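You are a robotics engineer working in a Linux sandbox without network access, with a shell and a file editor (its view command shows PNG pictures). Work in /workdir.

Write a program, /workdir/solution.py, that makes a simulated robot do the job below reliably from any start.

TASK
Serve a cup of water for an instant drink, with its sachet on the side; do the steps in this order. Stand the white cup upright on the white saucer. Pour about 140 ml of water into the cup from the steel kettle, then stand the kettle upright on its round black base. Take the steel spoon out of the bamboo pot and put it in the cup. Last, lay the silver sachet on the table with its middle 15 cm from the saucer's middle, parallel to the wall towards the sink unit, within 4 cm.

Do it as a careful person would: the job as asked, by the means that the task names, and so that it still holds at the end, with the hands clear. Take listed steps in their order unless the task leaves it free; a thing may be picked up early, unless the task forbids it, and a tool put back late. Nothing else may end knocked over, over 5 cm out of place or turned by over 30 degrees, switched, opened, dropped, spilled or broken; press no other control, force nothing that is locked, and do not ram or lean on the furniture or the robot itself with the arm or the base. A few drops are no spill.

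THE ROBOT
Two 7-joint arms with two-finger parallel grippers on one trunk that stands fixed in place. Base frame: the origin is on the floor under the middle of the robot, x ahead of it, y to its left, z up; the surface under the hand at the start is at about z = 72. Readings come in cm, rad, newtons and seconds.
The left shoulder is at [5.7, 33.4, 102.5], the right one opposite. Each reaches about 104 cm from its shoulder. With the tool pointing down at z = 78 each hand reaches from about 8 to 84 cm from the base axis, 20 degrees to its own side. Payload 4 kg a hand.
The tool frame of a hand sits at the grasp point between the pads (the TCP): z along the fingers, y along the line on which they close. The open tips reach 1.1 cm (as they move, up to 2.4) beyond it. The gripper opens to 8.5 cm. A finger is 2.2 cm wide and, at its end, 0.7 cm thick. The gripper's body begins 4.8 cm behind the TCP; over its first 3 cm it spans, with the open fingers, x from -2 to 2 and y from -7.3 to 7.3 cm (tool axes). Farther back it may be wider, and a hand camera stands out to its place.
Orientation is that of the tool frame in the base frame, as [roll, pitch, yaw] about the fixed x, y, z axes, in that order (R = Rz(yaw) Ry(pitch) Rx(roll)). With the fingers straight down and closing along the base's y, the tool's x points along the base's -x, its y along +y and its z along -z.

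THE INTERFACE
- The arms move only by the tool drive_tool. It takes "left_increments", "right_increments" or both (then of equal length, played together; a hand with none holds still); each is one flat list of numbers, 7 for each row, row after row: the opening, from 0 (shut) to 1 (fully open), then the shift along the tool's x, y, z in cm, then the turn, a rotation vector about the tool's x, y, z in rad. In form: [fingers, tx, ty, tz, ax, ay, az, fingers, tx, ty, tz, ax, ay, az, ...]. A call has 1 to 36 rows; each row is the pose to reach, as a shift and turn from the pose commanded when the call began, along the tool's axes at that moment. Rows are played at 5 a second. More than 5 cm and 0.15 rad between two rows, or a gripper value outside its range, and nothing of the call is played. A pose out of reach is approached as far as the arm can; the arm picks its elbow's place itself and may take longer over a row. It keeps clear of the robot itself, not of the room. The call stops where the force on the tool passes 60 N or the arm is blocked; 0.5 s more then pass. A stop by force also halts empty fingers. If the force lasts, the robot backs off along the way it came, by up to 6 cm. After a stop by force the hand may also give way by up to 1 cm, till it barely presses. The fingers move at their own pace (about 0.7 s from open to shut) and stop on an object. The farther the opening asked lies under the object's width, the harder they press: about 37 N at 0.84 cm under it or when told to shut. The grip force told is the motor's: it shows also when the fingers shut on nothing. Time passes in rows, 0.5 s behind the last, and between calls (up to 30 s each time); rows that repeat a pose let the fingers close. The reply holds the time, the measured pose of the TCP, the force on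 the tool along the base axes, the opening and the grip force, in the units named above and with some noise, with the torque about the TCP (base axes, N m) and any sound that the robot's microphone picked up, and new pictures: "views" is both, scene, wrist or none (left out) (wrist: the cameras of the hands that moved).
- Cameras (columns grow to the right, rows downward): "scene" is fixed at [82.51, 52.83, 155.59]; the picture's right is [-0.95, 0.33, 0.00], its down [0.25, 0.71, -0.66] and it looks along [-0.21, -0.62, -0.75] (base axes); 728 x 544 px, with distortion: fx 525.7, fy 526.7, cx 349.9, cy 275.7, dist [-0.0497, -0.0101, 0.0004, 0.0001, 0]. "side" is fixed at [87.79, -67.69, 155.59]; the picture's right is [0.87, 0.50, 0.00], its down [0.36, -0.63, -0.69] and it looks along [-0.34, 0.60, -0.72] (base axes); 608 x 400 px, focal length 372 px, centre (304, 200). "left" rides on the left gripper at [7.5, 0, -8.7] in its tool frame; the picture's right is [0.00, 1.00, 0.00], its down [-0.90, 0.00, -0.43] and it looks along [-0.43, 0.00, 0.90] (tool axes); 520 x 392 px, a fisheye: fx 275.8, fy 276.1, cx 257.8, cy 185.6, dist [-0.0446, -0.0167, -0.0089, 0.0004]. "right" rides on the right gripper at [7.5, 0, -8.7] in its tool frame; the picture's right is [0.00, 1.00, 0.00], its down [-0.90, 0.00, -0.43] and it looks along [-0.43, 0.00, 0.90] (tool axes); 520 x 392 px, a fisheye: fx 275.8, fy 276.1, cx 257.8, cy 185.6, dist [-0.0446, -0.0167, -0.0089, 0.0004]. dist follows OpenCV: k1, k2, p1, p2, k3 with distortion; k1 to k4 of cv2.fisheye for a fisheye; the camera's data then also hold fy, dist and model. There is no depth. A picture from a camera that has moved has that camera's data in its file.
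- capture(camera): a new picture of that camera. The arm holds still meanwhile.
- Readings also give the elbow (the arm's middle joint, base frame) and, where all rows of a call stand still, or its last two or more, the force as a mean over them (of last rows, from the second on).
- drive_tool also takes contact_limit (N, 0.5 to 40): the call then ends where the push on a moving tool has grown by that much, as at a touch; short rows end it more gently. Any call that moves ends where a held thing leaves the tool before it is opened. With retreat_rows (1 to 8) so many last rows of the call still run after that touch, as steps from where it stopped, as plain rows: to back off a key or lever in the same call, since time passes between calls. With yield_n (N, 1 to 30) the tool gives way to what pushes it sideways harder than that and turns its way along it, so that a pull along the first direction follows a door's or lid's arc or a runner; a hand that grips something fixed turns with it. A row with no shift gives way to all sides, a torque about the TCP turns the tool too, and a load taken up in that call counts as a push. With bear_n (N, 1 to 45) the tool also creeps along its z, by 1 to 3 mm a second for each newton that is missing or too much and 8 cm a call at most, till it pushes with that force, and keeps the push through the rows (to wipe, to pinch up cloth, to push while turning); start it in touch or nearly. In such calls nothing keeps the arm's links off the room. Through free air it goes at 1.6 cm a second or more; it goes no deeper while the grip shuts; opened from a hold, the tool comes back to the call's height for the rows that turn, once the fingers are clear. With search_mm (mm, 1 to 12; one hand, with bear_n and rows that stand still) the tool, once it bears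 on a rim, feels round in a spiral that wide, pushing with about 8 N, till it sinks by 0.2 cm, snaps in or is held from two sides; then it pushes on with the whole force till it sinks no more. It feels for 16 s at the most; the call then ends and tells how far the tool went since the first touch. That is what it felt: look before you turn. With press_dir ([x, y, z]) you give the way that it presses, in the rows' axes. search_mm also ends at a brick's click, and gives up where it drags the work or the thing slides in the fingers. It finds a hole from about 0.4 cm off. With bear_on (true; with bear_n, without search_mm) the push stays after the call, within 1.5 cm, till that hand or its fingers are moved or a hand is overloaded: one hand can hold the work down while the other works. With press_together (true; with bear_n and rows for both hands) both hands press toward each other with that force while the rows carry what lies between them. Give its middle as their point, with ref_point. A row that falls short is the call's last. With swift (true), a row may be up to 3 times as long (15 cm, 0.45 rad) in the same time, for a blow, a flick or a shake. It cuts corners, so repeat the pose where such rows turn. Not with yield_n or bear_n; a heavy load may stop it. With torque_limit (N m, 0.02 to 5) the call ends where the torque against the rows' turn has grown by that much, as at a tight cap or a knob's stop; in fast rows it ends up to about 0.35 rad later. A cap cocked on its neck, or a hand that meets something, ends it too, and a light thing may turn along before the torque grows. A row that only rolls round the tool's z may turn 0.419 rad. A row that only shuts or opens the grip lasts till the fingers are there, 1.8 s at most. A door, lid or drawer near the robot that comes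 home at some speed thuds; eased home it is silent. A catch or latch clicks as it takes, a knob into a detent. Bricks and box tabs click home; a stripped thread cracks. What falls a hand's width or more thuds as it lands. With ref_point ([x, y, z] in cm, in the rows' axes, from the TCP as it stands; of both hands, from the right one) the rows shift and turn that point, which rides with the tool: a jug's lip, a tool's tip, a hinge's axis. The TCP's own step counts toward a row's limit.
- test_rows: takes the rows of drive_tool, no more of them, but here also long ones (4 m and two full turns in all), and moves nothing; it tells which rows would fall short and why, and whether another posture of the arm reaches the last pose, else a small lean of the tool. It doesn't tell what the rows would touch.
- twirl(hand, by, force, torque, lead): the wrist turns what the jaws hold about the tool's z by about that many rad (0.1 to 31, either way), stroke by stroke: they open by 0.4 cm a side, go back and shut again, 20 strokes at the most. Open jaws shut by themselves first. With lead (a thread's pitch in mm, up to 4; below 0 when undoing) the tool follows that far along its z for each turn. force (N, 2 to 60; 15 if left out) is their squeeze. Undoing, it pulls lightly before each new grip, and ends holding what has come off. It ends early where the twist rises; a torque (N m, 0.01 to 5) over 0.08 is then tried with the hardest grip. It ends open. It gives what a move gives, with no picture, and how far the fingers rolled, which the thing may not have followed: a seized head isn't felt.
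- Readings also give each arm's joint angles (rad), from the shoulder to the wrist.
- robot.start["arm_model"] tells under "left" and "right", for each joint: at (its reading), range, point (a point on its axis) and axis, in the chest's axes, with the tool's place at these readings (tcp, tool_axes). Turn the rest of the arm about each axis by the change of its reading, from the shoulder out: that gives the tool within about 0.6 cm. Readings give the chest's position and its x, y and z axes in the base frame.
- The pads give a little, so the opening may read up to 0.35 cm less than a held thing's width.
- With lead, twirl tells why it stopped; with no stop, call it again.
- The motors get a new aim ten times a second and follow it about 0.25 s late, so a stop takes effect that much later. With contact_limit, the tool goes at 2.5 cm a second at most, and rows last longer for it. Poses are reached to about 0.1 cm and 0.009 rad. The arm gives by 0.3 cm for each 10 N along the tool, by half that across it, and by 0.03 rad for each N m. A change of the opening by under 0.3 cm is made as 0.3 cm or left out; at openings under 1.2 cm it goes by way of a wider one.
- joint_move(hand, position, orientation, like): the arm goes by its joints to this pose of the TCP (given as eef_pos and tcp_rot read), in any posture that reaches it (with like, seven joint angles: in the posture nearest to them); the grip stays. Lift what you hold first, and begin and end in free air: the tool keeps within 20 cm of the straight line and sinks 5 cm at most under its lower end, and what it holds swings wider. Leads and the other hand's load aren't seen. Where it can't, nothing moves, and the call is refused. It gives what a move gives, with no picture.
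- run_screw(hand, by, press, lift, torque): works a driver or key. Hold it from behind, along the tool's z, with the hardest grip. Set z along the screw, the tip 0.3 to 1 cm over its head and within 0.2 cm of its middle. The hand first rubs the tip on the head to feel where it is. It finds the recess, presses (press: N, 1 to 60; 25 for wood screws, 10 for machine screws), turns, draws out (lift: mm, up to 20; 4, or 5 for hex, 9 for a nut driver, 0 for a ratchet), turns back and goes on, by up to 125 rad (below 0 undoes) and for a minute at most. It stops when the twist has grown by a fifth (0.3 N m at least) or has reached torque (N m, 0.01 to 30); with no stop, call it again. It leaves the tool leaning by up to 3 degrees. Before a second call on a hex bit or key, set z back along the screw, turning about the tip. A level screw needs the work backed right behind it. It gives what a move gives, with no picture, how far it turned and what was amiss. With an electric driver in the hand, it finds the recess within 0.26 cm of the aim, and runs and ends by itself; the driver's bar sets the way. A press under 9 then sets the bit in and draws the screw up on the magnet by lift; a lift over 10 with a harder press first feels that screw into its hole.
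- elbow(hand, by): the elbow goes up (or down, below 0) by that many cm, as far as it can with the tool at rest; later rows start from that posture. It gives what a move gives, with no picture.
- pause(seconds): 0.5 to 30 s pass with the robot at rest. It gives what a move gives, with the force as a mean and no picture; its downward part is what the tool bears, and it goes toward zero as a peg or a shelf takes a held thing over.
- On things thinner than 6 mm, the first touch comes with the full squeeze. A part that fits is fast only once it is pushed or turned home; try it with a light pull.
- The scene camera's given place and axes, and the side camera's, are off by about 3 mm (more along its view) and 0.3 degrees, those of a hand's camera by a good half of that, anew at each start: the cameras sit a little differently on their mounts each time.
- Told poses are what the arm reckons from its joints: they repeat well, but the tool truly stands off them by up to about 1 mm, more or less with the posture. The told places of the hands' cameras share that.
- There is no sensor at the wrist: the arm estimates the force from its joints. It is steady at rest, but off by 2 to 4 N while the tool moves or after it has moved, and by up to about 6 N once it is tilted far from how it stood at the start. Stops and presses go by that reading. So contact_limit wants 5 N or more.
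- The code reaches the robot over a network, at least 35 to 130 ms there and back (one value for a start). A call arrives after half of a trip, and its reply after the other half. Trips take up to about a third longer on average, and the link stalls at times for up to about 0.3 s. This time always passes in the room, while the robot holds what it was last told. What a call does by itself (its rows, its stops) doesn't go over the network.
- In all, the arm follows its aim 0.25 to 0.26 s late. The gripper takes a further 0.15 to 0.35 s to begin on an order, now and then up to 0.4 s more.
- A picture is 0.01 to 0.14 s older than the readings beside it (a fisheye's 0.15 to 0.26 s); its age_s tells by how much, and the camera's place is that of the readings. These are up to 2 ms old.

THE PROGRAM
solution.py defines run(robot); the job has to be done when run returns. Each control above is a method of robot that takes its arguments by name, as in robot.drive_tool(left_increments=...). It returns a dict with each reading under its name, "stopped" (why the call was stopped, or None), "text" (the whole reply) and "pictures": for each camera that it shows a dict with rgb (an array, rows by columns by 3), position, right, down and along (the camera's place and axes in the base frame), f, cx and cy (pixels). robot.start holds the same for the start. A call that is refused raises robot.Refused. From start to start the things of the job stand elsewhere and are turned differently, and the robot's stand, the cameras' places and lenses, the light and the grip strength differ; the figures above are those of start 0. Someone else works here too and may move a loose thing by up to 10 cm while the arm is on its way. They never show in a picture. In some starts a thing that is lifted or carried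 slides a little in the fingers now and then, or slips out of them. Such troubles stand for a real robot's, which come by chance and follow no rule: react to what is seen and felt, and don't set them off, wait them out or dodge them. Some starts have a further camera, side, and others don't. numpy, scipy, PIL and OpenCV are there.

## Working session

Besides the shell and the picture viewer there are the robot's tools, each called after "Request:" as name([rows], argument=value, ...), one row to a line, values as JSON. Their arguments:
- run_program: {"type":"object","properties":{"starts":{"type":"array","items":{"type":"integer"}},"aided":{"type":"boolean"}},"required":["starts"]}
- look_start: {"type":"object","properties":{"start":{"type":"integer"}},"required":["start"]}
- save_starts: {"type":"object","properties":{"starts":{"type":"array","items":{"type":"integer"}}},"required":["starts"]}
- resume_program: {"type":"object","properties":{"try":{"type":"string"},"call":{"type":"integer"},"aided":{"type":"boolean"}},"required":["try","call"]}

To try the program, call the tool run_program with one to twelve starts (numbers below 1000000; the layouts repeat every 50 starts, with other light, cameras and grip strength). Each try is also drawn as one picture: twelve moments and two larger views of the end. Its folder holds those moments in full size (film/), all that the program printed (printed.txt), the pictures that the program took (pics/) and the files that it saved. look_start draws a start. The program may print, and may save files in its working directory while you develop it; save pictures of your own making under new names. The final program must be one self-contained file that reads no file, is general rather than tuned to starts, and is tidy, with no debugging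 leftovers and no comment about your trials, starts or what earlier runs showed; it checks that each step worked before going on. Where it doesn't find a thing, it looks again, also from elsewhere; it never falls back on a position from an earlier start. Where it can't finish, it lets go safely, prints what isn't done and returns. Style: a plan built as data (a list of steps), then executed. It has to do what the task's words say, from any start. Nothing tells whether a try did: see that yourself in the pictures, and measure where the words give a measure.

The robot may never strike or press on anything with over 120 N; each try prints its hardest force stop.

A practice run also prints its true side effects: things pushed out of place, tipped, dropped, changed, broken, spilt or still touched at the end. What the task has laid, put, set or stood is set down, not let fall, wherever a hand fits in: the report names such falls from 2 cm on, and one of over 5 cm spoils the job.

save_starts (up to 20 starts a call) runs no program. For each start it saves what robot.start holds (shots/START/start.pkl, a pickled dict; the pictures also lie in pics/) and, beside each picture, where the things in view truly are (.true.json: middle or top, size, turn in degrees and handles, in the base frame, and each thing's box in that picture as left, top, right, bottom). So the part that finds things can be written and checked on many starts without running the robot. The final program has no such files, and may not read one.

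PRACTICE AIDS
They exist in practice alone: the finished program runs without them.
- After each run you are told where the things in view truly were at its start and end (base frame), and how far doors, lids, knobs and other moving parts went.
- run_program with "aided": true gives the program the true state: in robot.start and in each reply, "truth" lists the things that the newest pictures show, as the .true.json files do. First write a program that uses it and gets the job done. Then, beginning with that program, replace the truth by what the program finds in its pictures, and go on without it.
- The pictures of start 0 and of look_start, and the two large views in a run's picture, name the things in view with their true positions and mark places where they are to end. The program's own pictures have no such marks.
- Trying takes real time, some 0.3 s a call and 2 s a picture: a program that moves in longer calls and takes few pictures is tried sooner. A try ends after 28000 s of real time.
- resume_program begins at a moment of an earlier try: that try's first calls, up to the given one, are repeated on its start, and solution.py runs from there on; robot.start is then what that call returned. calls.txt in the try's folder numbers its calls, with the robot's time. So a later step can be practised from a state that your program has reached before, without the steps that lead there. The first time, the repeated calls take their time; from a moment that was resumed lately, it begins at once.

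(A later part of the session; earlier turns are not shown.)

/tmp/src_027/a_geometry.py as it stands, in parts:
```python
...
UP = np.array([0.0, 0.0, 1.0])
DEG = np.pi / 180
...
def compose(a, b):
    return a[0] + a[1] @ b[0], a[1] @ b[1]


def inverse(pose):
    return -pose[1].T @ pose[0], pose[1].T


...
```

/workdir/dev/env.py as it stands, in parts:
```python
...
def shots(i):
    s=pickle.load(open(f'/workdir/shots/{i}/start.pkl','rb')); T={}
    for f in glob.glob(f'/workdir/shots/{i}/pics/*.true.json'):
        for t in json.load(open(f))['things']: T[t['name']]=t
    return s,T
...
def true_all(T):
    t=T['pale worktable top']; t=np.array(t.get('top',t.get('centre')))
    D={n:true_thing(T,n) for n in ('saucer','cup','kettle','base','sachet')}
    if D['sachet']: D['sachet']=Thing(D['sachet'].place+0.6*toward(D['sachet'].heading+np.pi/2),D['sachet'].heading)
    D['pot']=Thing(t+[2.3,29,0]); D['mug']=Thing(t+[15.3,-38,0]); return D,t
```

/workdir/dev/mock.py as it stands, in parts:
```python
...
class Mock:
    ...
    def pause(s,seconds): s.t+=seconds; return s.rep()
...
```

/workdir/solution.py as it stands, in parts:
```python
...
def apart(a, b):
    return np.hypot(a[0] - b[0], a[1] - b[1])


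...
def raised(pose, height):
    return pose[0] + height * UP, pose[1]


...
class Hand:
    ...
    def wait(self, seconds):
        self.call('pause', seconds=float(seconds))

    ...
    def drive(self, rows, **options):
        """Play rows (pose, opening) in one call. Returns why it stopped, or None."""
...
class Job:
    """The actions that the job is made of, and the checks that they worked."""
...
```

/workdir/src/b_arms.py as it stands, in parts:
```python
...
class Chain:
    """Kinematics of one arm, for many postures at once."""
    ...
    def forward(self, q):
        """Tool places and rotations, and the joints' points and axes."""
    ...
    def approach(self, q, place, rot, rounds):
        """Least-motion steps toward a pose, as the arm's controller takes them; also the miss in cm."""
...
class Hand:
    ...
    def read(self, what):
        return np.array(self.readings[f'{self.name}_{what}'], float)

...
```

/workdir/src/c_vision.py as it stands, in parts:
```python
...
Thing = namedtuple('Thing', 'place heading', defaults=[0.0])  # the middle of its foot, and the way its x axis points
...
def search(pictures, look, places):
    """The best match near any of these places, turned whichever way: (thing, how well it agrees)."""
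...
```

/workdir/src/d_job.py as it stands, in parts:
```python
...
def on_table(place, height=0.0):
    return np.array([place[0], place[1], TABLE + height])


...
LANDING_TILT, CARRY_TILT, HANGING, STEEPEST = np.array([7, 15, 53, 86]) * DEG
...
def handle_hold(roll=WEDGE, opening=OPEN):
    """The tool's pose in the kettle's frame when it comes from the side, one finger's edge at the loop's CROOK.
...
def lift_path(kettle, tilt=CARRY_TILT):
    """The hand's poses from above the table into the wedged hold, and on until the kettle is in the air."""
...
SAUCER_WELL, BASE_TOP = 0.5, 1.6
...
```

```bash
cd /workdir; cat runs/029_start20/printed.txt | cut -c1-250; grep -n "" runs/029_start20/trace.txt | tail -60 | cut -c1-260; cat dev/hook.py
```

```text
  see#13 saucer off 0.1 sc 0.58 err 0.2 0
  pinch r0 t-0.2 y0 sp [ 0.1  0.1 -0.3] g2.6/22
  water from 69.0 deg: 21 40 52 62 64 78 89 94 104 111 128
  filled True ['131']
Trouble while trying to stand the kettle on its base: right hand: fell short.
TROUBLE in 4 right hand: stopped in row 3 (right hand): the arm was blocked (hand on something outside); the commanded pose is now the measured one
130:197.2 fill l captu p[44.89, 25.84, 83.49] F[0.0, -2.0, -3.0] M[-0.27, -0.19, 0.07] g8.52/0 taken
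131:198.1 fill r drive p[34.04, 5.44, 100.31] F[-3.1, -0.4, -8.0] M[-0.23, -0.05, -0.29] g2.60/22 
132:198.1 fill l captu p[44.89, 25.84, 83.49] F[-0.1, -2.0, -2.9] M[-0.26, -0.19, 0.07] g8.52/0 taken
133:198.9 fill r drive p[34.28, 5.56, 100.22] F[-2.5, -2.1, -7.5] M[-0.22, -0.2, -0.34] g2.60/22 
134:198.9 fill l captu p[44.89, 25.85, 83.5] F[-0.1, -2.0, -2.9] M[-0.26, -0.19, 0.08] g8.52/0 taken
135:199.8 fill r drive p[34.43, 5.67, 100.33] F[-3.5, -0.2, -7.2] M[-0.25, -0.09, -0.25] g2.60/22 
136:199.8 fill l captu p[44.88, 25.84, 83.5] F[-0.2, -1.9, -2.9] M[-0.27, -0.2, 0.07] g8.52/0 taken
137:200.7 fill r drive p[34.75, 5.8, 100.51] F[-1.9, -3.3, -7.8] M[-0.14, -0.16, -0.34] g2.60/22 
138:200.7 fill l captu p[44.89, 25.84, 83.5] F[-0.1, -1.9, -2.9] M[-0.26, -0.19, 0.05] g8.52/0 taken
139:201.6 fill r drive p[34.9, 5.86, 100.51] F[-2.3, -0.5, -7.8] M[-0.03, -0.18, -0.19] g2.60/22 
140:201.6 fill l captu p[44.89, 25.84, 83.49] F[-0.1, -1.9, -3.1] M[-0.29, -0.19, 0.05] g8.52/0 taken
141:202.5 fill r drive p[34.92, 5.88, 100.62] F[-2.7, -1.0, -8.1] M[0.03, 0.0, -0.29] g2.60/23 
142:202.5 fill l captu p[44.89, 25.84, 83.5] F[0.0, -1.8, -3.1] M[-0.3, -0.18, 0.04] g8.52/0 taken
143:203.4 fill r drive p[35.06, 6.02, 100.68] F[-1.2, -1.6, -8.1] M[0.06, -0.12, -0.09] g2.60/22 
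144:203.4 fill l captu p[44.89, 25.85, 83.5] F[0.0, -1.9, -3.0] M[-0.27, -0.18, 0.04] g8.52/0 taken
145:204.2 fill r drive p[35.16, 6.02, 100.75] F[-2.5, -1.2, -5.5] M[-0.29, -0.31, -0.3] g2.60/22 
146:204.2 fill l captu p[44.89, 25.84, 83.49] F[-0.1, -1.8, -3.1] M[-0.29, -0.19, 0.05] g8.52/0 taken
147:205.1 fill r drive p[35.3, 6.12, 100.87] F[-1.8, -2.1, -6.5] M[-0.14, -0.21, -0.26] g2.60/22 
148:205.1 fill l captu p[44.89, 25.85, 83.5] F[0.1, -1.9, -3.0] M[-0.28, -0.18, 0.04] g8.52/0 taken
149:206.0 fill r drive p[35.32, 6.13, 100.92] F[-2.8, -2.3, -5.1] M[-0.29, -0.3, -0.53] g2.60/22 
150:206.0 fill l captu p[44.89, 25.84, 83.5] F[0.0, -1.8, -3.0] M[-0.28, -0.19, 0.05] g8.52/0 taken
151:206.9 fill r drive p[35.44, 6.24, 100.96] F[-2.5, -1.4, -3.6] M[-0.48, -0.47, -0.4] g2.60/22 
152:206.9 fill l captu p[44.89, 25.85, 83.5] F[0.0, -1.8, -3.2] M[-0.3, -0.19, 0.04] g8.52/0 taken
153:207.7 fill r drive p[35.52, 6.24, 101.06] F[-3.3, -0.7, -5.6] M[-0.28, -0.25, -0.39] g2.60/22 
154:207.7 fill l captu p[44.89, 25.85, 83.5] F[-0.1, -1.8, -3.0] M[-0.28, -0.19, 0.05] g8.52/0 taken
155:208.6 fill r drive p[35.6, 6.4, 101.1] F[-1.7, -1.2, -4.9] M[-0.29, -0.42, -0.19] g2.60/22 
156:208.6 fill l captu p[44.89, 25.84, 83.5] F[-0.1, -1.9, -3.0] M[-0.28, -0.19, 0.06] g8.52/0 taken
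157:209.4 fill r drive p[35.73, 6.4, 101.17] F[-1.7, -2.2, -5.5] M[-0.2, -0.28, -0.37] g2.60/22 
158:209.4 fill l captu p[44.89, 25.84, 83.5] F[0.0, -1.9, -3.2] M[-0.3, -0.18, 0.03] g8.52/0 taken
159:211.9 back r drive p[30.75, 3.54, 100.84] F[-2.7, -2.6, -6.3] M[-0.11, 0.36, -0.45] g2.60/23 
160:218.2 back r drive p[28.01, 3.34, 98.36] F[-2.5, -3.4, -10.2] M[-0.57, 0.59, -0.32] g8.48/0 
161:221.8 back r drive p[21.66, -0.32, 97.2] F[-2.9, -1.9, -9.4] M[-0.83, 1.34, -0.21] g8.52/0 
162:224.6 back l drive p[42.63, 49.1, 103.77] F[-1.0, -2.4, -2.7] M[0.31, -0.15, -0.03] g8.52/0 
163:228.2 back r drive p[55.59, -13.13, 96.86] F[-3.7, -1.1, -10.6] M[-0.49, 1.38, -0.41] g8.52/0 
164:230.9 back r drive p[55.54, -13.15, 86.06] F[-2.6, 0.0, -7.7] M[-0.42, 0.98, 0.09] g8.52/0 
165:232.5 back r drive p[53.94, -13.42, 83.7] F[-2.4, -0.2, -5.0] M[-0.4, 0.93, -0.1] g8.52/1 
166:236.2 back r drive p[54.84, -19.91, 83.65] F[-2.5, -0.7, 1.5] M[-0.25, 0.15, -0.24] g8.52/0 
167:237.8 back r drive p[55.38, -22.94, 97.62] F[-2.7, -1.1, 2.6] M[-0.38, 0.08, -0.51] g8.52/0 
168:244.0 back r drive p[42.79, -49.09, 103.72] F[-0.9, 0.9, 0.2] M[-0.12, 0.03, -0.09] g8.52/0 
169:245.5 back r joint p[42.91, -49.11, 103.7] F[-2.6, 1.9, 0.3] M[-0.37, -0.35, -0.1] g8.52/0 
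170:248.1 back l drive p[47.03, 25.95, 83.59] F[-0.1, -3.7, -3.4] M[-0.22, -0.08, -0.1] g8.52/0 
171:248.9 back l drive p[47.02, 25.97, 83.6] F[0.1, -3.9, -3.1] M[-0.18, -0.07, -0.12] g8.52/0 
172:248.9 back l captu p[47.02, 25.97, 83.6] F[0.1, -3.9, -3.1] M[-0.18, -0.07, -0.12] g8.52/0 taken
173:251.6 4 l drive p[42.6, 49.04, 103.78] F[1.1, -2.2, -0.3] M[0.22, 0.03, 0.12] g8.52/0 
174:255.2 4 r drive p[90.54, -32.7, 86.14] F[-1.2, 2.6, 1.8] M[-0.55, 0.14, -0.33] g8.52/0 
175:256.0 4 r drive p[90.42, -32.63, 86.11] F[-2.6, 1.6, 4.1] M[-0.27, 0.21, -0.24] g8.52/0 
176:256.0 4 r captu p[90.42, -32.63, 86.11] F[-2.6, 1.6, 4.1] M[-0.27, 0.21, -0.24] g8.52/0 taken
177:259.2 4 r drive p[62.64, -14.01, 106.6] F[-1.6, 2.8, 1.6] M[-0.46, -0.07, -0.22] g8.52/0 
178:260.0 4 r drive p[62.69, -13.99, 106.59] F[-1.8, 3.5, 2.3] M[-0.54, -0.07, -0.18] g8.52/0 
179:260.0 4 r captu p[62.69, -13.99, 106.59] F[-1.8, 3.5, 2.3] M[-0.54, -0.07, -0.18] g8.52/0 taken
180:267.2 4 r drive p[54.48, -22.89, 97.72] F[-2.8, -0.6, 2.9] M[-0.42, 0.12, -0.38] g8.52/0 
181:268.0 4 r drive p[54.49, -22.89, 97.64] F[-2.5, -0.9, 2.2] M[-0.4, 0.05, -0.28] g8.52/0 
182:275.1 4 r drive p[54.11, -19.94, 83.67] F[-2.0, -0.7, 2.8] M[-0.4, -0.07, -0.05] g8.52/0 
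183:278.2 4 r drive p[53.16, -13.5, 83.67] F[-1.9, -3.9, 1.4] M[-0.27, -0.11, -0.17] g8.52/0 
184:278.2 4 r captu p[53.16, -13.5, 83.67] F[-1.9, -3.9, 1.4] M[-0.27, -0.11, -0.17] g8.52/0 taken
185:280.7 4 r drive p[53.73, -13.47, 83.52] F[0.2, -0.2, -3.6] M[-0.25, 0.67, -0.05] g8.52/0 
186:283.1 4 r drive p[57.39, -12.92, 88.56] F[-3.5, -2.4, -8.4] M[-0.51, 0.89, -0.63] g8.52/0 
187:285.2 4 r drive p[57.37, -12.9, 99.5] F[-2.1, -0.8, -11.3] M[-0.37, 1.39, -0.4] g8.52/0 
188:288.9 4 r drive p[90.62, -23.64, 96.31] F[-1.4, 0.0, -10.7] M[0.7, 1.21, 0.08] g8.52/0 
189:290.0 4 r drive p[86.27, -22.17, 90.4] F[-0.7, -0.3, -6.7] M[-0.03, 0.37, -0.2] g8.44/0  | stops so far: 1 | stopped in row 3 (right hand): the arm was blocked (hand on something outside); the commanded pose is now the measured one
import pickle, time, traceback
LOG=[]
NAMES={'cup':'cup','saucer':'saucer','kettle':'electric kettle','base':'kettle base','sachet':'drink sachet','pot':'bamboo pot','spoon':'spoon'}
def truth(rep):
    t=rep.get('truth') or []
    if isinstance(t,dict): t=t['things']
    return {a['name']:a for a in t}
def true_thing(T,name):
    a=T.get(NAMES.get(name))
    if a is None: return None
    c=np.array(a.get('centre',a.get('top')),float); h=a['yaw']*DEG
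    c=c-{'cup':1.35,'kettle':3.45}.get(name,0)*toward(h)
    c[2]=a['foot_top_z'][0] if name in('cup','kettle') else TABLE
    return Thing(c,h)
def true_kettle(t):
    K=t['electric kettle']
    pts=[(K['centre'],[3.45,0,10.9]),(K['handles'][0],[13.92,0,12.5])]
    if 'kettle lid' in t: pts+=[(t['kettle lid']['centre'],[-0.05,0,20.6]),(t['kettle lid']['pivot'],[6.3,0,20.6])]
    if 'kettle switch' in t: pts+=[(t['kettle switch']['centre'],[10.6,0,21.7])]
    if len(pts)<3: return None
    A=np.array([p[0] for p in pts],float); B=np.array([p[1] for p in pts],float)
    Rk=Rotation.align_vectors(A-A.mean(0),B-B.mean(0))[0].as_matrix()
    return A.mean(0)-Rk@B.mean(0),Rk
_call=Hand.call
TAG=['']; QUIET=True
def call(self,control,**kw):
    rep=_call(self,control,**kw)
    if control=='capture' and 'pictures' in rep:
        pic=rep['pictures'][kw['camera']]
        LOG.append(dict(tag=TAG[0],cam=kw['camera'],pic=pic,truth=truth(rep),state={k:v for k,v in self.readings.items() if k not in('pictures','arm_model','truth','text')}))
    if 'text' in rep:
        r=self.readings; n=self.name
        open('trace.txt','a').write('%.1f %s %s %s p%s F%s M%s g%.2f/%.0f %s\n'%(r['clock'],TAG[0],n[0],control[:5],r[n+'_eef_pos'],r[n+'_force'],r[n+'_moment'],r[n+'_opening'],r[n+'_gripper_force'],rep['text'].split('chest axes')[-1].split(']]')[-1].replace('\n',' | ')[:300]))
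    if rep.get('stopped') and not QUIET: print('   stop',self.name,TAG[0],rep['stopped'][:90])
    return rep
Hand.call=call
def true_sight(T,name):
    if name=='sachet' and 'drink sachet' in T:
        a=true_thing(T,name); return Thing(a.place+0.6*toward(a.heading+np.pi/2),a.heading)
    if name=='spoon' and name in T: return Thing(on_table(T[name]['centre']),T[name]['yaw']*DEG)
    if name=='leaning spoon' and 'spoon' in T: return Thing(on_table(T['spoon']['centre'])-1.7*toward(T['spoon']['yaw']*DEG),T['spoon']['yaw']*DEG)
    return true_thing(T,name)
class DevJob(Job):
    verbose=True
    def sight(self,picture,name,*a,**k):
        global search
        _s=search; got=[]
        def spy(*x): got.append(_s(*x)); return got[-1]
        search=spy
        try: r=Job0.sight(self,picture,name,*a,**k)
        finally: search=_s
        LOG[-1]['tag']=name; LOG[-1]['things']={k:tuple(v) for k,v in self.things.items()}; t=true_sight(LOG[-1]['truth'],name); b,sc=got[0]
        e=(apart(b.place,t.place),abs(wrap(2*(b.heading-t.heading)))/2/DEG*(name not in ROUND)) if t else (-1,0)
        if sc<k.get('least',0.55)+0.1 or e[0]>0.6 or e[1]>5 or r>1.5: print('  see#%d %s off %.1f sc %.2f err %.1f %.0f'%(len(LOG)-1,name,r,sc,*e))
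        return r
    def find_rim(self,picture):
        r=Job0.find_rim(self,picture); LOG[-1]['tag']='rim'; LOG[-1]['things']={k:tuple(v) for k,v in self.things.items()}; t=true_thing(LOG[-1]['truth'],'cup')
        if not r or t and apart(t.place,self.things['cup'].place)>0.4: print('  rim#%d'%(len(LOG)-1),r,t and self.things['cup'].place-t.place)
        return r
    def confirm(self,hand,name,look=None,least=0.5):
        m=Picture.match; got=[]
        def spy(*a): got.append(m(*a)); return got[-1]
        Picture.match=spy
        try: Job0.confirm(self,hand,name,look,least)
        finally:
            Picture.match=m
            if got:
                LOG[-1]['tag']='held '+name; LOG[-1]['things']={k:tuple(v) for k,v in self.things.items()}; t=true_sight(LOG[-1]['truth'],name)
                e=apart(t.place,self.things[name].place) if t else -1
                if got[0].max()<1.4*least or e>0.6: print('  held#%d %s %.2f err %.1f'%(len(LOG)-1,look or name,got[0].max(),e))
    def cup_is_filled(self):
        r=Job0.cup_is_filled(self); print('  filled',r,WLOG); WLOG.clear(); return r
    def kettle_is_on_base(self):
        r=Job0.kettle_is_on_base(self); print('  on base %.2f'%apart(self.things['kettle'].place,self.things['base'].place)); return r
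    def fill(self,tilt_to):
        self.note('pinch'); TAG[0]='fill'; Job0.fill(self,tilt_to); TAG[0]='back'; print('  water from %.1f deg:'%(53+0.8*WLOG.count('0')),' '.join(w for w in WLOG if w!='0')); WLOG.clear()
    def note(self,tag):
        if not self.verbose: return
        h=self.right; h.call('capture',camera=h.name); LOG[-1]['tag']=tag; T=LOG[-1]['truth']
        k=true_kettle(T) if 'electric kettle' in T else None
        if k is None: return
        want=compose(h.aim,inverse(self.hold)); e=turn_vector(want[1].T@k[1])/DEG
        tilt=np.arccos(k[1][2,2])/DEG; d=compose(k,(SPOUT,np.eye(3)))[0]-compose(want,(SPOUT,np.eye(3)))[0]
        print('  %s r%.0f t%.1f y%.0f sp %s g%.1f/%.0f'%(tag,e[0],-e[1],e[2],d.round(1),h.opening,h.read('gripper_force')))
    def juggle(self):
        h=self.left; f=Hand.follow
        def follow(poses,*a,**k):
            if h.taken_at and len(poses)==3:
                for i in range(4):
                    try: f(h,poses[:2],*a,**k); f(h,poses[:1],*a,**k)
                    except Trouble: print('  lost in round',i,'at',h.pose[0]); raise
                h.look(); t=LOG[-1]['truth'].get('spoon'); print('  held 4 rounds g%.2f/%.0f'%(h.opening,h.read('gripper_force')),t and compose(inverse(h.pose),(np.array(t['centre']),np.eye(3)))[0].round(1))
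            f(h,poses,*a,**k)
        h.follow=follow
    def crush(self):
        def lay(hand,poses):
            hand.follow([raised(poses[1],2)]); hand.enclose(poses[1])
            for o in CRUSH:
                hand.grip(7); hand.grip(o); hand.wait(0.5); print('%.1f:%.2f/%.1f'%(o,hand.opening,hand.read('gripper_force')),end=' ')
            hand.grip(OPEN); hand.follow([poses[0]])
        self.lay_sachet=lay; self.move_sachet([self.measure_sachet().place])
    def dump(self):
        hand=self.use(self.left); cup=self.things['cup']; ways=[]
        for side in cup.heading + np.arange(70, 291, 27.5) * DEG:
            for flip in (0,1):
                take=compose(pose_of(Thing(cup.place, side + np.pi / 2)), pinch([0, -4.45, 6], 0, flip, 0.7, 2.1))
                for sg in (1,-1):
                    ways.append(Way(0,[raised(take,12),take,raised(take,18),(take[0]+18*UP,turn(sg*115*DEG*toward(side+np.pi/2))@take[1])]))
        w=hand.begin(ways,near=['cup','saucer'],opening=3.5).poses
        hand.follow([w[1]],1.5,opening=3.5); hand.grip(0); hand.follow(w[2:],1.5,0.06); hand.wait(3)
CRUSH=(5.2,0)
Job0=Job; WLOG=[]; _water_in=water_in
def water_in(*a):
    w=_water_in(*a); WLOG.append('%.0f'%w); return w
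_run=run
def dev_run(robot,steps,cls=DevJob):
    """steps: digits = plan steps, words = methods"""
    job=cls(robot); ok=True
    try:
        for s in steps:
            TAG[0]=s
            if s.isdigit():
                st=PLAN[int(s)]; st=st._replace(actions=[getattr(cls,a.__name__) for a in st.actions],check=getattr(cls,st.check.__name__))
                if not carry_out(job,st): raise Trouble('step failed')
                continue
            r=getattr(job,s)()
            if r is not None and not r: print(s,r)
    except Trouble as e: print('TROUBLE in',s,e); ok=False
    except Exception: traceback.print_exc(file=__import__('sys').stdout); ok=False
    if LOG: pickle.dump(LOG,open('log.pkl','wb'))
    return job,ok
```

View /workdir/runs/029_start20/film.png

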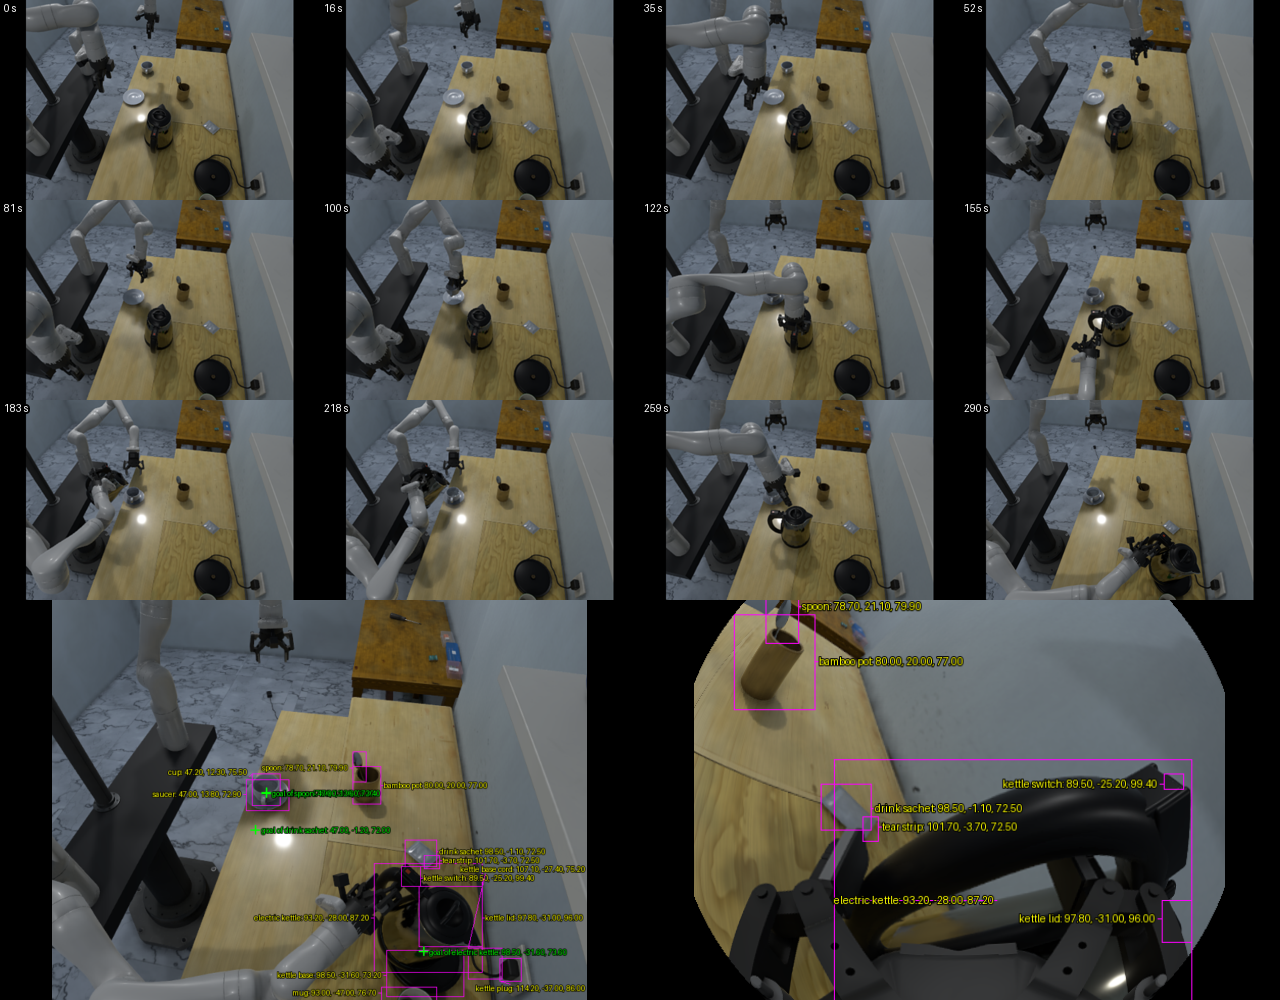

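```bash
cd /workdir; tail -8 runs/029_start20/calls.txt | cut -c1-700; cat dev/build.sh; cat dev/env.py | head -40
```

```text
182 275.1 s drive_tool
183 278.2 s drive_tool
184 278.3 s capture
185 280.7 s drive_tool
186 283.1 s drive_tool
187 285.2 s drive_tool
188 288.9 s drive_tool
189 290.0 s drive_tool
#!/bin/bash
# dev/build.sh step step ...  -> aided development build
cd /workdir; cat src/[a-d]*.py dev/hook.py > solution.py
echo "np.set_printoptions(precision=2,suppress=True,linewidth=200)
def run(robot):
    dev_run(robot,'$*'.split())" >> solution.py
import sys,glob,json,pickle,time
src=''.join(open(f).read() for f in sorted(glob.glob('/workdir/src/[a-d]*.py')))+open('/workdir/dev/hook.py').read()
exec(compile(src,'all','exec'))
np.set_printoptions(precision=2,suppress=True,linewidth=200)
def logs(run): return pickle.load(open(sorted(glob.glob(f'/workdir/runs/{run}*'),key=len)[0]+'/log.pkl','rb'))
def shots(i):
    s=pickle.load(open(f'/workdir/shots/{i}/start.pkl','rb')); T={}
    for f in glob.glob(f'/workdir/shots/{i}/pics/*.true.json'):
        for t in json.load(open(f))['things']: T[t['name']]=t
    return s,T
def tile(ims,out,cols,tags=None,size=None):
    r=[]
    for i,im in enumerate(ims):
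        im=np.clip(np.nan_to_num(im),0,255).astype(np.uint8)
        im=np.ascontiguousarray(im[:,:,::-1] if im.ndim==3 else np.dstack([im]*3))
        if size: im=cv2.resize(im,size,interpolation=cv2.INTER_AREA if size[0]<im.shape[1] else cv2.INTER_CUBIC)
        if tags: cv2.putText(im,str(tags[i]),(3,13),0,0.45,(0,255,255),1)
        r.append(im)
    while len(r)%cols: r.append(r[0]*0)
    cv2.imwrite(out,np.vstack([np.hstack(r[i:i+cols]) for i in range(0,len(r),cols)]))
def pic_of(l):
    st=l['state']; h=l['cam']
    return Picture(l['pic'],(np.array(st[h+'_eef_pos']),Rotation.from_euler('xyz',st[h+'_tcp_rot']).as_matrix()),st[h+'_opening'])
def start_pics(s): return [pic_of(dict(state=s,cam=h,pic=s['pictures'][h])) for h in ('left','right')]
def true_all(T):
    t=T['pale worktable top']; t=np.array(t.get('top',t.get('centre')))
    D={n:true_thing(T,n) for n in ('saucer','cup','kettle','base','sachet')}
    if D['sachet']: D['sachet']=Thing(D['sachet'].place+0.6*toward(D['sachet'].heading+np.pi/2),D['sachet'].heading)
    D['pot']=Thing(t+[2.3,29,0]); D['mug']=Thing(t+[15.3,-38,0]); return D,t
```

```bash
cd /workdir; cat src/[a-d]*.py dev/hook.py > solution.py; cat >> solution.py <<'E'
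np.set_printoptions(precision=2,suppress=True,linewidth=200)
def run(robot):
    s=robot.start
    print(s['text'][-900:])
    for i in range(3):
        r=robot.pause(seconds=1); print(r['right_eef_pos'],r['right_tcp_rot'],r['right_joint angles'],r['right_force'])
    print(s['arm_model']['right']['range'] if 'arm_model' in s else None)
E
```

```text
(no output)
```

Request:
resume_program(try="029_start20", call=188, aided=true)

```text
start 20: the program ran to its end; ended at 293 s after 3 calls; force stops 0; side effects: kettle is still touched; picture: runs/030_start20/film.png
truly, at the start (base frame, cm): cup middle [50.7, 42.4, 75.0], turned -83.0 degrees; saucer middle [47.0, 13.8, 72.9], turned -90.0 degrees; electric kettle middle [68.5, -16.6, 82.9], turned -93.0 degrees; kettle base top [98.8, -31.9, 73.6], turned 28.0 degrees; spoon middle [78.7, 21.1, 79.9], turned 142.0 degrees; drink sachet middle [98.5, -1.1, 72.5], turned -130.0 degrees; pale worktable top top [77.7, -9.0, 72.0], turned -90.0 degrees; kettle lid middle [68.7, -13.1, 92.6], turned to -0.0 degrees (shut 0.0, open 78.0); kettle switch middle [68.2, -23.7, 93.7], turned to 0.0 degrees (shut 0.0, open 14.0); bamboo pot middle [80.0, 20.0, 77.0], turned -90.0 degrees
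truly, at the end (base frame, cm): cup middle [47.2, 12.3, 75.5], turned -83.0 degrees; saucer middle [47.0, 13.8, 72.9], turned -90.0 degrees; electric kettle middle [96.4, -29.4, 86.5], turned 140.0 degrees; kettle base top [98.9, -32.0, 73.6], turned 28.0 degrees; spoon middle [78.7, 21.1, 79.9], turned 142.0 degrees; drink sachet middle [98.5, -1.1, 72.5], turned -130.0 degrees; pale worktable top top [77.7, -9.0, 72.0], turned -90.0 degrees; kettle switch middle [92.7, -26.0, 98.5], turned to 0.0 degrees (shut 0.0, open 14.0); kettle lid middle [100.6, -32.6, 95.4], turned to -0.0 degrees (shut 0.0, open 78.0); kettle base middle [98.9, -32.0, 73.2], turned 28.0 degrees; kettle base cord middle [107.3, -27.5, 75.2]; mug middle [93.0, -47.0, 76.7], turned -150.0 degrees; kettle plug middle [114.2, -37.0, 86.0], turned -90.0 degrees; tear strip middle [101.7, -3.7, 72.5], turned -130.0 degrees; sugar pourer middle [107.0, -51.0, 78.7], turned -70.0 degrees; lid middle [108.0, -62.0, 93.0], turned -80.0 degrees
truly, parts that move: kettle lid turns from 0 (shut) to 78 (open) degrees: -0 at the start, -0 to -0 on the way, -0 at the end; kettle switch turns from 0 (shut) to 14 (open) degrees: 0 at the start, 0 to 0 on the way, 0 at the end
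clock: 288.9
left_eef_pos: [42.67, 49.02, 103.71]
left_tcp_rot: [3.102, 0.044, -1.236]
left_force: [0.8, -1.2, -1.1]
left_moment: [0.03, 0.04, 0.1]
left_opening: 8.52
left_gripper_force: 0.1
left_joint angles: [-1.002, 0.386, -0.887, 1.562, 0.337, 1.388, 1.307]
left_elbow: [13.62, 46.3, 141.7]
right_eef_pos: [90.62, -23.67, 96.29]
right_tcp_rot: [1.576, -0.63, 2.451]
right_force: [-1.4, 0.0, -10.7]
right_moment: [0.7, 1.21, 0.08]
right_opening: 8.52
right_gripper_force: 0.3
right_joint angles: [-0.553, 1.751, -1.744, 0.845, 0.265, 0.609, 2.494]
right_elbow: [40.6, -55.93, 95.59]
right joints allow a turn about the tool's z of: [6.283, -0.698]
chest position: [0.05, -0.01, 102.47]
chest axes: [[1.0, 0.0, -0.0004], [0.0, 1.0, 0.0001], [0.0004, -0.0001, 1.0]]
[89.74, -22.79, 89.86] [1.583, -0.739, 2.445] [-0.553, 1.848, -1.73, 0.853, 0.234, 0.597, 2.505] [-2.7, 0.1, -1.5]
[89.79, -23.09, 89.62] [1.588, -0.731, 2.44] [-0.557, 1.85, -1.73, 0.852, 0.237, 0.599, 2.512] [-1.7, -0.7, -5.0]
[89.79, -23.08, 89.62] [1.588, -0.731, 2.44] [-0.555, 1.85, -1.73, 0.852, 0.237, 0.599, 2.512] [-1.5, -0.9, -5.5]
[[-3.05433, 3.05433], [-2.19911, 2.19911], [-3.05433, 3.05433], [0.03491, 2.53073], [-3.05433, 3.05433], [-2.04204, 2.04204], [-3.05433, 3.05433]]
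```

```bash
cd /workdir
cat > dev/tq.py <<'E'
exec(open('/workdir/dev/env.py').read())
s,T=shots(20); ch=Chain(s,'right')
print(ch.points,ch.axes,ch.tcp)
def tq(q,mk,hold=handle_hold()):
    at,f,p,a=ch.forward(np.atleast_2d(q))
    sh,el,wr=p[:,1],p[:,3],p[:,5]
    com=compose(inverse(hold),(np.array([1.5,0,9.]),np.eye(3)))[0]
    pts=[(1.16,sh+0.25*(el-sh),1),(1.16,sh+0.83*(el-sh),2),(0.93,el+0.38*(wr-el),3),(0.68,el+0.87*(wr-el),4),(0.68,at-24.5*f[:,:,2],5),(0.5,at-17.5*f[:,:,2],6),(1.05,at-10*f[:,:,2],6),(mk,at+f@com,6)]
    out=np.zeros((len(at),7))
    for j in range(7):
        for m,c,link in pts:
            if link>=j: out[:,j]+=(np.cross(c-p[:,j],-UP*9.81*m/100)*a[:,j]).sum(1)
    return out
if __name__=='__main__':
    print(tq([-0.553, 1.751, -1.744, 0.845, 0.265, 0.609, 2.494],1.25))
    print(tq([-0.555, 1.85, -1.73, 0.852, 0.237, 0.599, 2.512],0.65))
    print(tq([-0.555, 1.85, -1.73, 0.852, 0.237, 0.599, 2.512],0.0))
    B=[]
    for i in range(50):
        s_,T=shots(i); D,t=true_all(T)
        if D['base'] is None: print(i,'no base'); continue
        B.append((np.hypot(*(D['base'].place[:2]-[5.7,-33.4])),i,*D['base'].place[:2],np.hypot(*(D['kettle'].place[:2]-[5.7,-33.4])),np.hypot(*(D['saucer'].place[:2]-[5.7,-33.4]))))
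    print(np.array(sorted(B))[::-1][:16].round(0)); print(np.array(B).max(0))
E
python3 dev/tq.py; grep -h "stat\|lift" /dev/null; for r in runs/02[6-9]*; do echo $r $(awk '$3=="r" && $4=="drive"' $r/trace.txt | python3 -c "
import sys,re
z=[float(re.search(r'F\[[^,]*, [^,]*, ([^\]]*)\]',l).group(1)) for l in sys.stdin]; print(min(z) if z else '')"); done
```

```text
[[  6.01 -33.    89.63]
 [  6.08 -33.53 102.47]
 [ 13.06 -33.24 122.32]
 [ 19.58 -31.8  142.28]
 [ 35.85 -18.77 141.67]
 [ 44.3  -12.39 141.31]
 [ 44.29 -12.38 124.56]] [[ 0.    0.    1.  ]
 [-0.13  0.99  0.  ]
 [-0.33 -0.04 -0.94]
 [-0.59  0.79  0.17]
 [-0.8  -0.6   0.03]
 [-0.6   0.8  -0.  ]
 [ 0.    0.    1.  ]] [ 44.29 -12.38 110.36]
[[ 0.   37.33 16.39 -4.93  2.89  0.12 -1.31]]
[[ 0.   32.14 13.19 -5.21  2.36 -0.51 -0.65]]
[[ 0.   27.3  10.02 -3.96  1.82 -0.33 -0.  ]]
[[ 97.  16. 100. -13.  38.  67.]
 [ 96.  38. 101. -23.  45.  61.]
 [ 95.  33.  99. -17.  48.  63.]
 [ 94.  44.  98. -13.  55.  57.]
 [ 94.  34.  98. -22.  42.  60.]
 [ 93.  21.  97. -16.  47.  71.]
 [ 93.  12.  98. -20.  43.  56.]
 [ 93.  10.  99. -37.  55.  58.]
 [ 93.  20.  99. -32.  66.  63.]
 [ 93.   9.  98. -29.  48.  48.]
 [ 92.  35.  96. -17.  42.  72.]
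 [ 91.  18.  95. -18.  51.  61.]
 [ 91.  26.  96. -24.  48.  57.]
 [ 90.  45.  94. -16.  50.  52.]
 [ 90.   0.  96. -26.  46.  59.]
 [ 89.   3.  93. -20.  50.  68.]]
[ 96.64  49.   100.9  -12.2   66.15  73.92]
runs/026_start19 -9.2
runs/026_start48 -15.1
runs/027_start0 -1.5
runs/027_start19 -0.8
runs/027_start48 -2.2
runs/028_start22 -13.1
runs/028_start25 -10.2
runs/028_start40 -15.3
runs/028_start7 -3.0
runs/029_start20 -13.8
runs/029_start39 -13.7
runs/029_start7 -19.1
runs/029_start75 -12.9
```

```bash
cd /workdir; export OMP_NUM_THREADS=1; cat > dev/tq2.py <<'E'
exec(open('/workdir/dev/tq.py').read().split('if __name__')[0])
rng=np.random.default_rng(0)
for base in ([100,-13],[101,-23],[98.8,-31.9]):
  for h in range(70,171,10):
    pose=lift_path(Thing(on_table(base,BASE_TOP),h*DEG),LANDING_TILT)[-1]
    seeds=rng.uniform([-1.6, 0.1, -2.0, 0.8, -1, 0.8, -2.7], [1.6, 1.8, 2.0, 2.0, 1, 1.8, 2.7], (400, 7))
    q,e=ch.approach(seeds,pose[0],pose[1],40); ok=e<0.2
    if not ok.any(): continue
    q=q[ok]; t=tq(q,1.25)[:,1]; el=ch.forward(q)[2][:,3]; i=np.argmin(t); j=np.argmax(el[:,2])
    print(base,h,len(q),'min %.1f max %.1f'%(t.min(),t.max()),q[i],el[i].round(0),'| top %.1f'%t[j],el[j].round(0))
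E
python3 dev/tq2.py | tail -n +15; cat dev/mock.py | head -120
```

```text
[100, -13] 100 344 min 40.2 max 43.5 [0.77 1.62 1.61 0.85 3.05 0.25 2.6 ] [ 37.  -5. 100.] | top 43.3 [ 43. -17. 115.]
[100, -13] 110 106 min 41.0 max 42.6 [-0.07  1.66 -1.58  0.95 -3.    0.54 -0.64] [ 48. -37. 100.] | top 42.6 [ 45. -26. 116.]
[100, -13] 120 344 min 39.3 max 42.1 [0.7  1.66 1.66 1.07 3.05 0.89 2.54] [39. -7. 98.] | top 42.1 [ 44. -24. 118.]
[100, -13] 130 343 min 38.8 max 42.0 [-0.25  1.54 -1.31  0.99 -1.88  0.2  -1.99] [ 47. -44. 104.] | top 41.9 [ 45. -28. 118.]
[100, -13] 140 371 min 38.7 max 42.2 [-0.3   1.63 -1.53  0.89 -0.23  0.29  2.84] [ 46. -46. 100.] | top 42.0 [ 46. -31. 116.]
[100, -13] 150 230 min 39.8 max 42.8 [-0.28  1.64 -1.55  0.67 -0.06  0.65  2.69] [ 46. -46. 100.] | top 42.6 [ 47. -30. 112.]
[100, -13] 160 67 min 43.0 max 43.4 [-0.01  1.72  2.96  0.25  1.78  1.28  2.49] [ 48. -35.  96.] | top 43.1 [ 48. -34. 104.]
[101, -23] 80 344 min 43.0 max 44.8 [ 0.56  1.63  1.72  0.39 -0.16  0.35 -0.55] [ 42. -12.  99.] | top 44.4 [ 45. -18. 107.]
[101, -23] 90 325 min 40.7 max 43.7 [ 0.64  1.78  2.08  0.79 -2.33  0.2   1.25] [ 40. -10.  93.] | top 43.4 [ 45. -20. 114.]
[101, -23] 100 314 min 39.1 max 42.7 [0.68 1.59 1.52 0.99 3.05 0.49 2.69] [ 39.  -7. 101.] | top 42.6 [ 44. -24. 117.]
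[101, -23] 110 231 min 38.7 max 42.0 [0.64 1.67 1.69 1.09 3.05 0.79 2.51] [40. -9. 98.] | top 42.0 [ 44. -27. 118.]
[101, -23] 120 318 min 38.5 max 41.7 [-0.35  1.61 -1.48  1.04 -2.64  0.2  -1.08] [ 45. -48. 101.] | top 41.7 [ 45. -30. 119.]
[101, -23] 130 327 min 38.2 max 41.8 [-0.4   1.58 -1.39  0.98 -0.95  0.2  -2.84] [ 44. -50. 103.] | top 41.7 [ 45. -33. 117.]
[101, -23] 140 373 min 38.7 max 42.2 [-0.42  1.64 -1.56  0.81 -0.08  0.48  2.72] [ 44. -51. 100.] | top 41.6 [ 46. -38. 115.]
[101, -23] 150 255 min 40.6 max 42.9 [-0.35  1.63 -1.51  0.51 -0.09  0.89  2.69] [ 45. -48. 101.] | top 42.4 [ 47. -39. 110.]
[98.8, -31.9] 70 345 min 41.8 max 44.1 [ 0.52  1.63  1.73  0.45 -0.19  0.42 -0.53] [ 43. -13.  99.] | top 43.6 [ 46. -20. 108.]
[98.8, -31.9] 80 345 min 39.2 max 42.9 [ 0.61  1.78  2.04  0.85 -1.9   0.2   0.87] [ 41. -11.  93.] | top 42.5 [ 45. -23. 115.]
[98.8, -31.9] 90 343 min 37.3 max 41.8 [0.66 1.61 1.57 1.07 3.05 0.41 2.64] [ 40.  -8. 100.] | top 41.6 [ 44. -26. 118.]
[98.8, -31.9] 100 119 min 37.4 max 40.9 [0.56 1.9  2.12 1.19 3.05 0.69 2.02] [ 40. -13.  89.] | top 40.9 [ 44. -29. 120.]
[98.8, -31.9] 110 342 min 37.0 max 40.5 [0.56 1.68 1.67 1.24 3.05 1.02 2.51] [ 42. -12.  97.] | top 40.5 [ 44. -32. 121.]
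[98.8, -31.9] 120 338 min 36.3 max 40.4 [-0.53  1.56 -1.37  1.16 -2.17  0.2  -1.63] [ 42. -55. 104.] | top 40.3 [ 44. -36. 120.]
[98.8, -31.9] 130 373 min 36.1 max 40.6 [-0.58  1.64 -1.54  1.06 -0.22  0.23  2.86] [ 40. -57. 100.] | top 40.4 [ 44. -39. 119.]
[98.8, -31.9] 140 378 min 37.1 max 41.2 [-0.57  1.64 -1.55  0.87 -0.05  0.58  2.69] [ 41. -57. 100.] | top 40.3 [ 44. -45. 115.]
[98.8, -31.9] 150 235 min 39.4 max 42.1 [-0.49  1.63 -1.52  0.54 -0.06  1.    2.67] [ 43. -54. 101.] | top 41.5 [ 46. -44. 110.]
"""kinematic offline test: python3 dev/mock.py 'range(50)' step step ..."""
import sys,glob,json,pickle,time
src=''.join(open(f).read() for f in sorted(glob.glob('/workdir/src/[a-d]*.py')))+open('/workdir/dev/hook.py').read()
exec(compile(src,'all','exec'))
np.set_printoptions(precision=2,suppress=True,linewidth=200)
class Mock:
    class Refused(Exception): pass
    def __init__(s,i):
        s.start=pickle.load(open(f'/workdir/shots/{i}/start.pkl','rb')); T={}
        for f in glob.glob(f'/workdir/shots/{i}/pics/*.true.json'):
            for t in json.load(open(f))['things']: T[t['name']]=t
        s.start['truth']=list(T.values()); s.t=0; s.ch={}; s.q={}; s.cmd={}; s.g={}; s.jm=0
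        for h in ('left','right'):
            c=s.ch[h]=Chain(s.start,h); c.low,c.high=np.array(s.start['arm_model'][h]['range']).T; s.q[h]=np.array(s.start[h+'_joint angles']); s.cmd[h]=s.fk(h); s.g[h]=8.5
    def fk(s,h): return tuple(a[0] for a in s.ch[h].forward(s.q[h][None])[:2])
    def rep(s):
        r={'stopped':None,'clock':s.t}
        for h in ('left','right'):
            p,R=s.fk(h); r.update({h+'_force':[0,0,-20.0*(p[2]>92)],h+'_gripper_force':0,h+'_eef_pos':p,h+'_tcp_rot':Rotation.from_matrix(R).as_euler('xyz'),h+'_joint angles':s.q[h],h+'_opening':s.g[h]})
        return r
    def drive_tool(s,**kw):
        for h in ('left','right'):
            if h+'_increments' in kw:
                rows=np.reshape(kw[h+'_increments'],(-1,7)); assert len(rows)<=36; last=s.cmd[h]
                for r in rows:
                    pose=compose(s.cmd[h],(r[1:4],turn(r[4:]))); assert steps_between(last,pose,5,0.15)==1; last=pose
                    s.q[h]=s.ch[h].approach(s.q[h][None],*pose,4)[0][0]; s.g[h]=max(0.7,r[0]*8.5)
                s.cmd[h]=last; s.t+=0.5+0.2*len(rows)
        return s.rep()
    def joint_move(s,hand,position,orientation,like):
        d=0.7+np.abs(s.q[hand]-like).max()/0.35; s.t+=d; s.jm+=d; s.q[hand]=np.array(like); s.cmd[hand]=s.fk(hand); return s.rep()
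    def pause(s,seconds): s.t+=seconds; return s.rep()
Hand.look=lambda s:None
Hand.squeeze=lambda s,o,*a:s.grip(o)
class MockJob(DevJob):
    def survey(self):
        T=truth(self.left.robot.start); t=T['pale worktable top']; t=np.array(t.get('top',t.get('centre')))
        self.overview([46.0,22.0,122.0])
        for n in ('cup','saucer','kettle','base','sachet','leaning spoon'): self.things[n]=true_sight(T,n)
        self.things['pot']=Thing(t+[2.3,29,0]); self.things['mug']=Thing(t+[15.3,-38,0]); self.things['leaning spoon']=Thing(t+[2.3,29,0],142*DEG)
        self.room.wall=t[0]+36.75; self.room.edge=t[0]-36.75
        self.measure(self.right,'kettle'); self.room.floor=TABLE; self.measure(self.left,'pot')
    def sight(self,p,name,*a,**k):
        if name=='leaning spoon': self.things[name]=Thing(self.things['pot'].place,142*DEG); return np.inf if 'spoon' in self.things else 0
        return 0
    def confirm(self,*a,**k): pass
    def cup_is_filled(self): return Job.cup_is_filled(self)
    def kettle_is_on_base(self): return Job.kettle_is_on_base(self)
    def fill(self,t): t(72*DEG)
    def skip(self):
        t=self.things; t['cup']=Thing(on_table(t['saucer'].place,SAUCER_WELL),t['cup'].heading); t['kettle']=Thing(on_table(t['base'].place,BASE_TOP),170*DEG)
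    def drag_sachet(self,h,p): print('drag'+h.name[0],end=' '); Job.drag_sachet(self,h,p)
    def lay_sachet(self,h,p): print('lay'+h.name[0]+'%.0f'%(np.arccos(min(1,-p[1][1][2,2]))/DEG),end=' '); Job.lay_sachet(self,h,p)
    def move_sachet(self,places):
        try: Job.move_sachet(self,places)
        except Trouble:
            t=self.things['sachet']; print(t.place.round(),round(t.heading/DEG),np.round(places[0]))
            for w,r in ((self.ways_to_lay(t,places),dict(taken='sachet')),(self.ways_to_drag(t,places[0]),dict(taken='sachet',opening=2.5))):
                for h in (self.right,self.left): diag(self.use(h),w,**r)
            raise
    def find_rim(self,p): return True
cnt=[0]
def water_in(*a):
    return 140
DevJob.verbose=False
_b,_c=Hand.begin,Hand.choose
def lab(w):
    if isinstance(w.label,float): print('%.0f'%(w.label/DEG),end=' ')
    return w
def diag(s,ways,**room):
    n=len(ways); ways=[w for w in ways if np.isfinite(w.cost)]; print('  DIAG',s.name,'ways',n,'finite',len(ways),end=' ')
    if not ways: return
    print('ranked',len(s.rank(ways,**room)),end=' ')
    c=s.clearance; s.clearance=lambda q,**k:np.full(len(q),5.0); r=s.rank(ways,**room); s.clearance=c
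    print('reachable',len(r),end=' ')
    best=None
    if 0:
        for k in range(len(ways[0].poses)):
            s.clearance=lambda q,**k:np.full(len(q),5.0); print(len(s.rank([Way(0,[w.poses[k],w.poses[k]]) for w in ways],**room)),ways[0].poses[k][0].round(),end=' '); s.clearance=c
    for _,w,q in r[:60]:
        g=[]; q=q[None]
        for a,b in zip(w.poses[:1]+w.poses,w.poses):
            m=9
            for p in between(a,b,4): q=s.chain.approach(q,*p,5)[0]; m=min(m,c(q,**room)[0])
            g.append(m)
        if best is None or min(g)>min(best): best=g
    print(np.array(best))
def _begin(s,ways,**k):
    try: return lab(_b(s,ways,**k))
    except Trouble: diag(s,ways,**k); raise
Hand.begin=_begin; Hand.choose=lambda s,*a,**k:lab(_c(s,*a,**k))
if __name__=='__main__':
    bad=[]
    for i in eval(sys.argv[1]):
        cnt[0]=0; m=Mock(i); t=time.time(); print(i,end=': ')
        job,ok=dev_run(m,sys.argv[2:],MockJob); print('sim %.0f (jm %.0f) cpu %.0f'%(m.t,m.jm,time.time()-t),'kettle %.0f'%(job.things['kettle'].heading/DEG) if 'kettle' in job.things else '',flush=True)
        if not ok: bad.append(i)
    print('bad',bad)
```

```bash
cd /workdir; cat src/[a-d]*.py dev/hook.py > solution.py; sed -n '/^def tq/,/return out/p' dev/tq.py > dev/tqf.py; cat dev/tqf.py >> solution.py; cat >> solution.py <<'E'
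np.set_printoptions(precision=2,suppress=True,linewidth=200)
def run(robot):
    global ch
    job=Job(robot); h=job.right; ch=h.chain; job.hold=handle_hold()
    def go(x,z=10):
        pose=raised(lift_path(Thing(on_table([x,-31.9],BASE_TOP),130*DEG),LANDING_TILT)[-2],z)
        rows=h.rows([pose],2.5 if apart(pose[0],h.aim[0])>5 else 0.5,0.06)
        h.drive(rows); h.aim=pose; e=h.pose[0]-pose[0]; h.wait(1.5)
        print(x,e,h.pose[0]-pose[0],h.joints,h.read('force'),'tq %.1f %.1f'%(tq(h.joints,0)[0,1],tq(h.joints,1.25)[0,1]))
        return np.linalg.norm(h.pose[0]-pose[0])
    for x in (80,84,87,90,92,94,95,96,97,98,99):
        if go(x)>1.5: break
E
```

```text
(no output)
```

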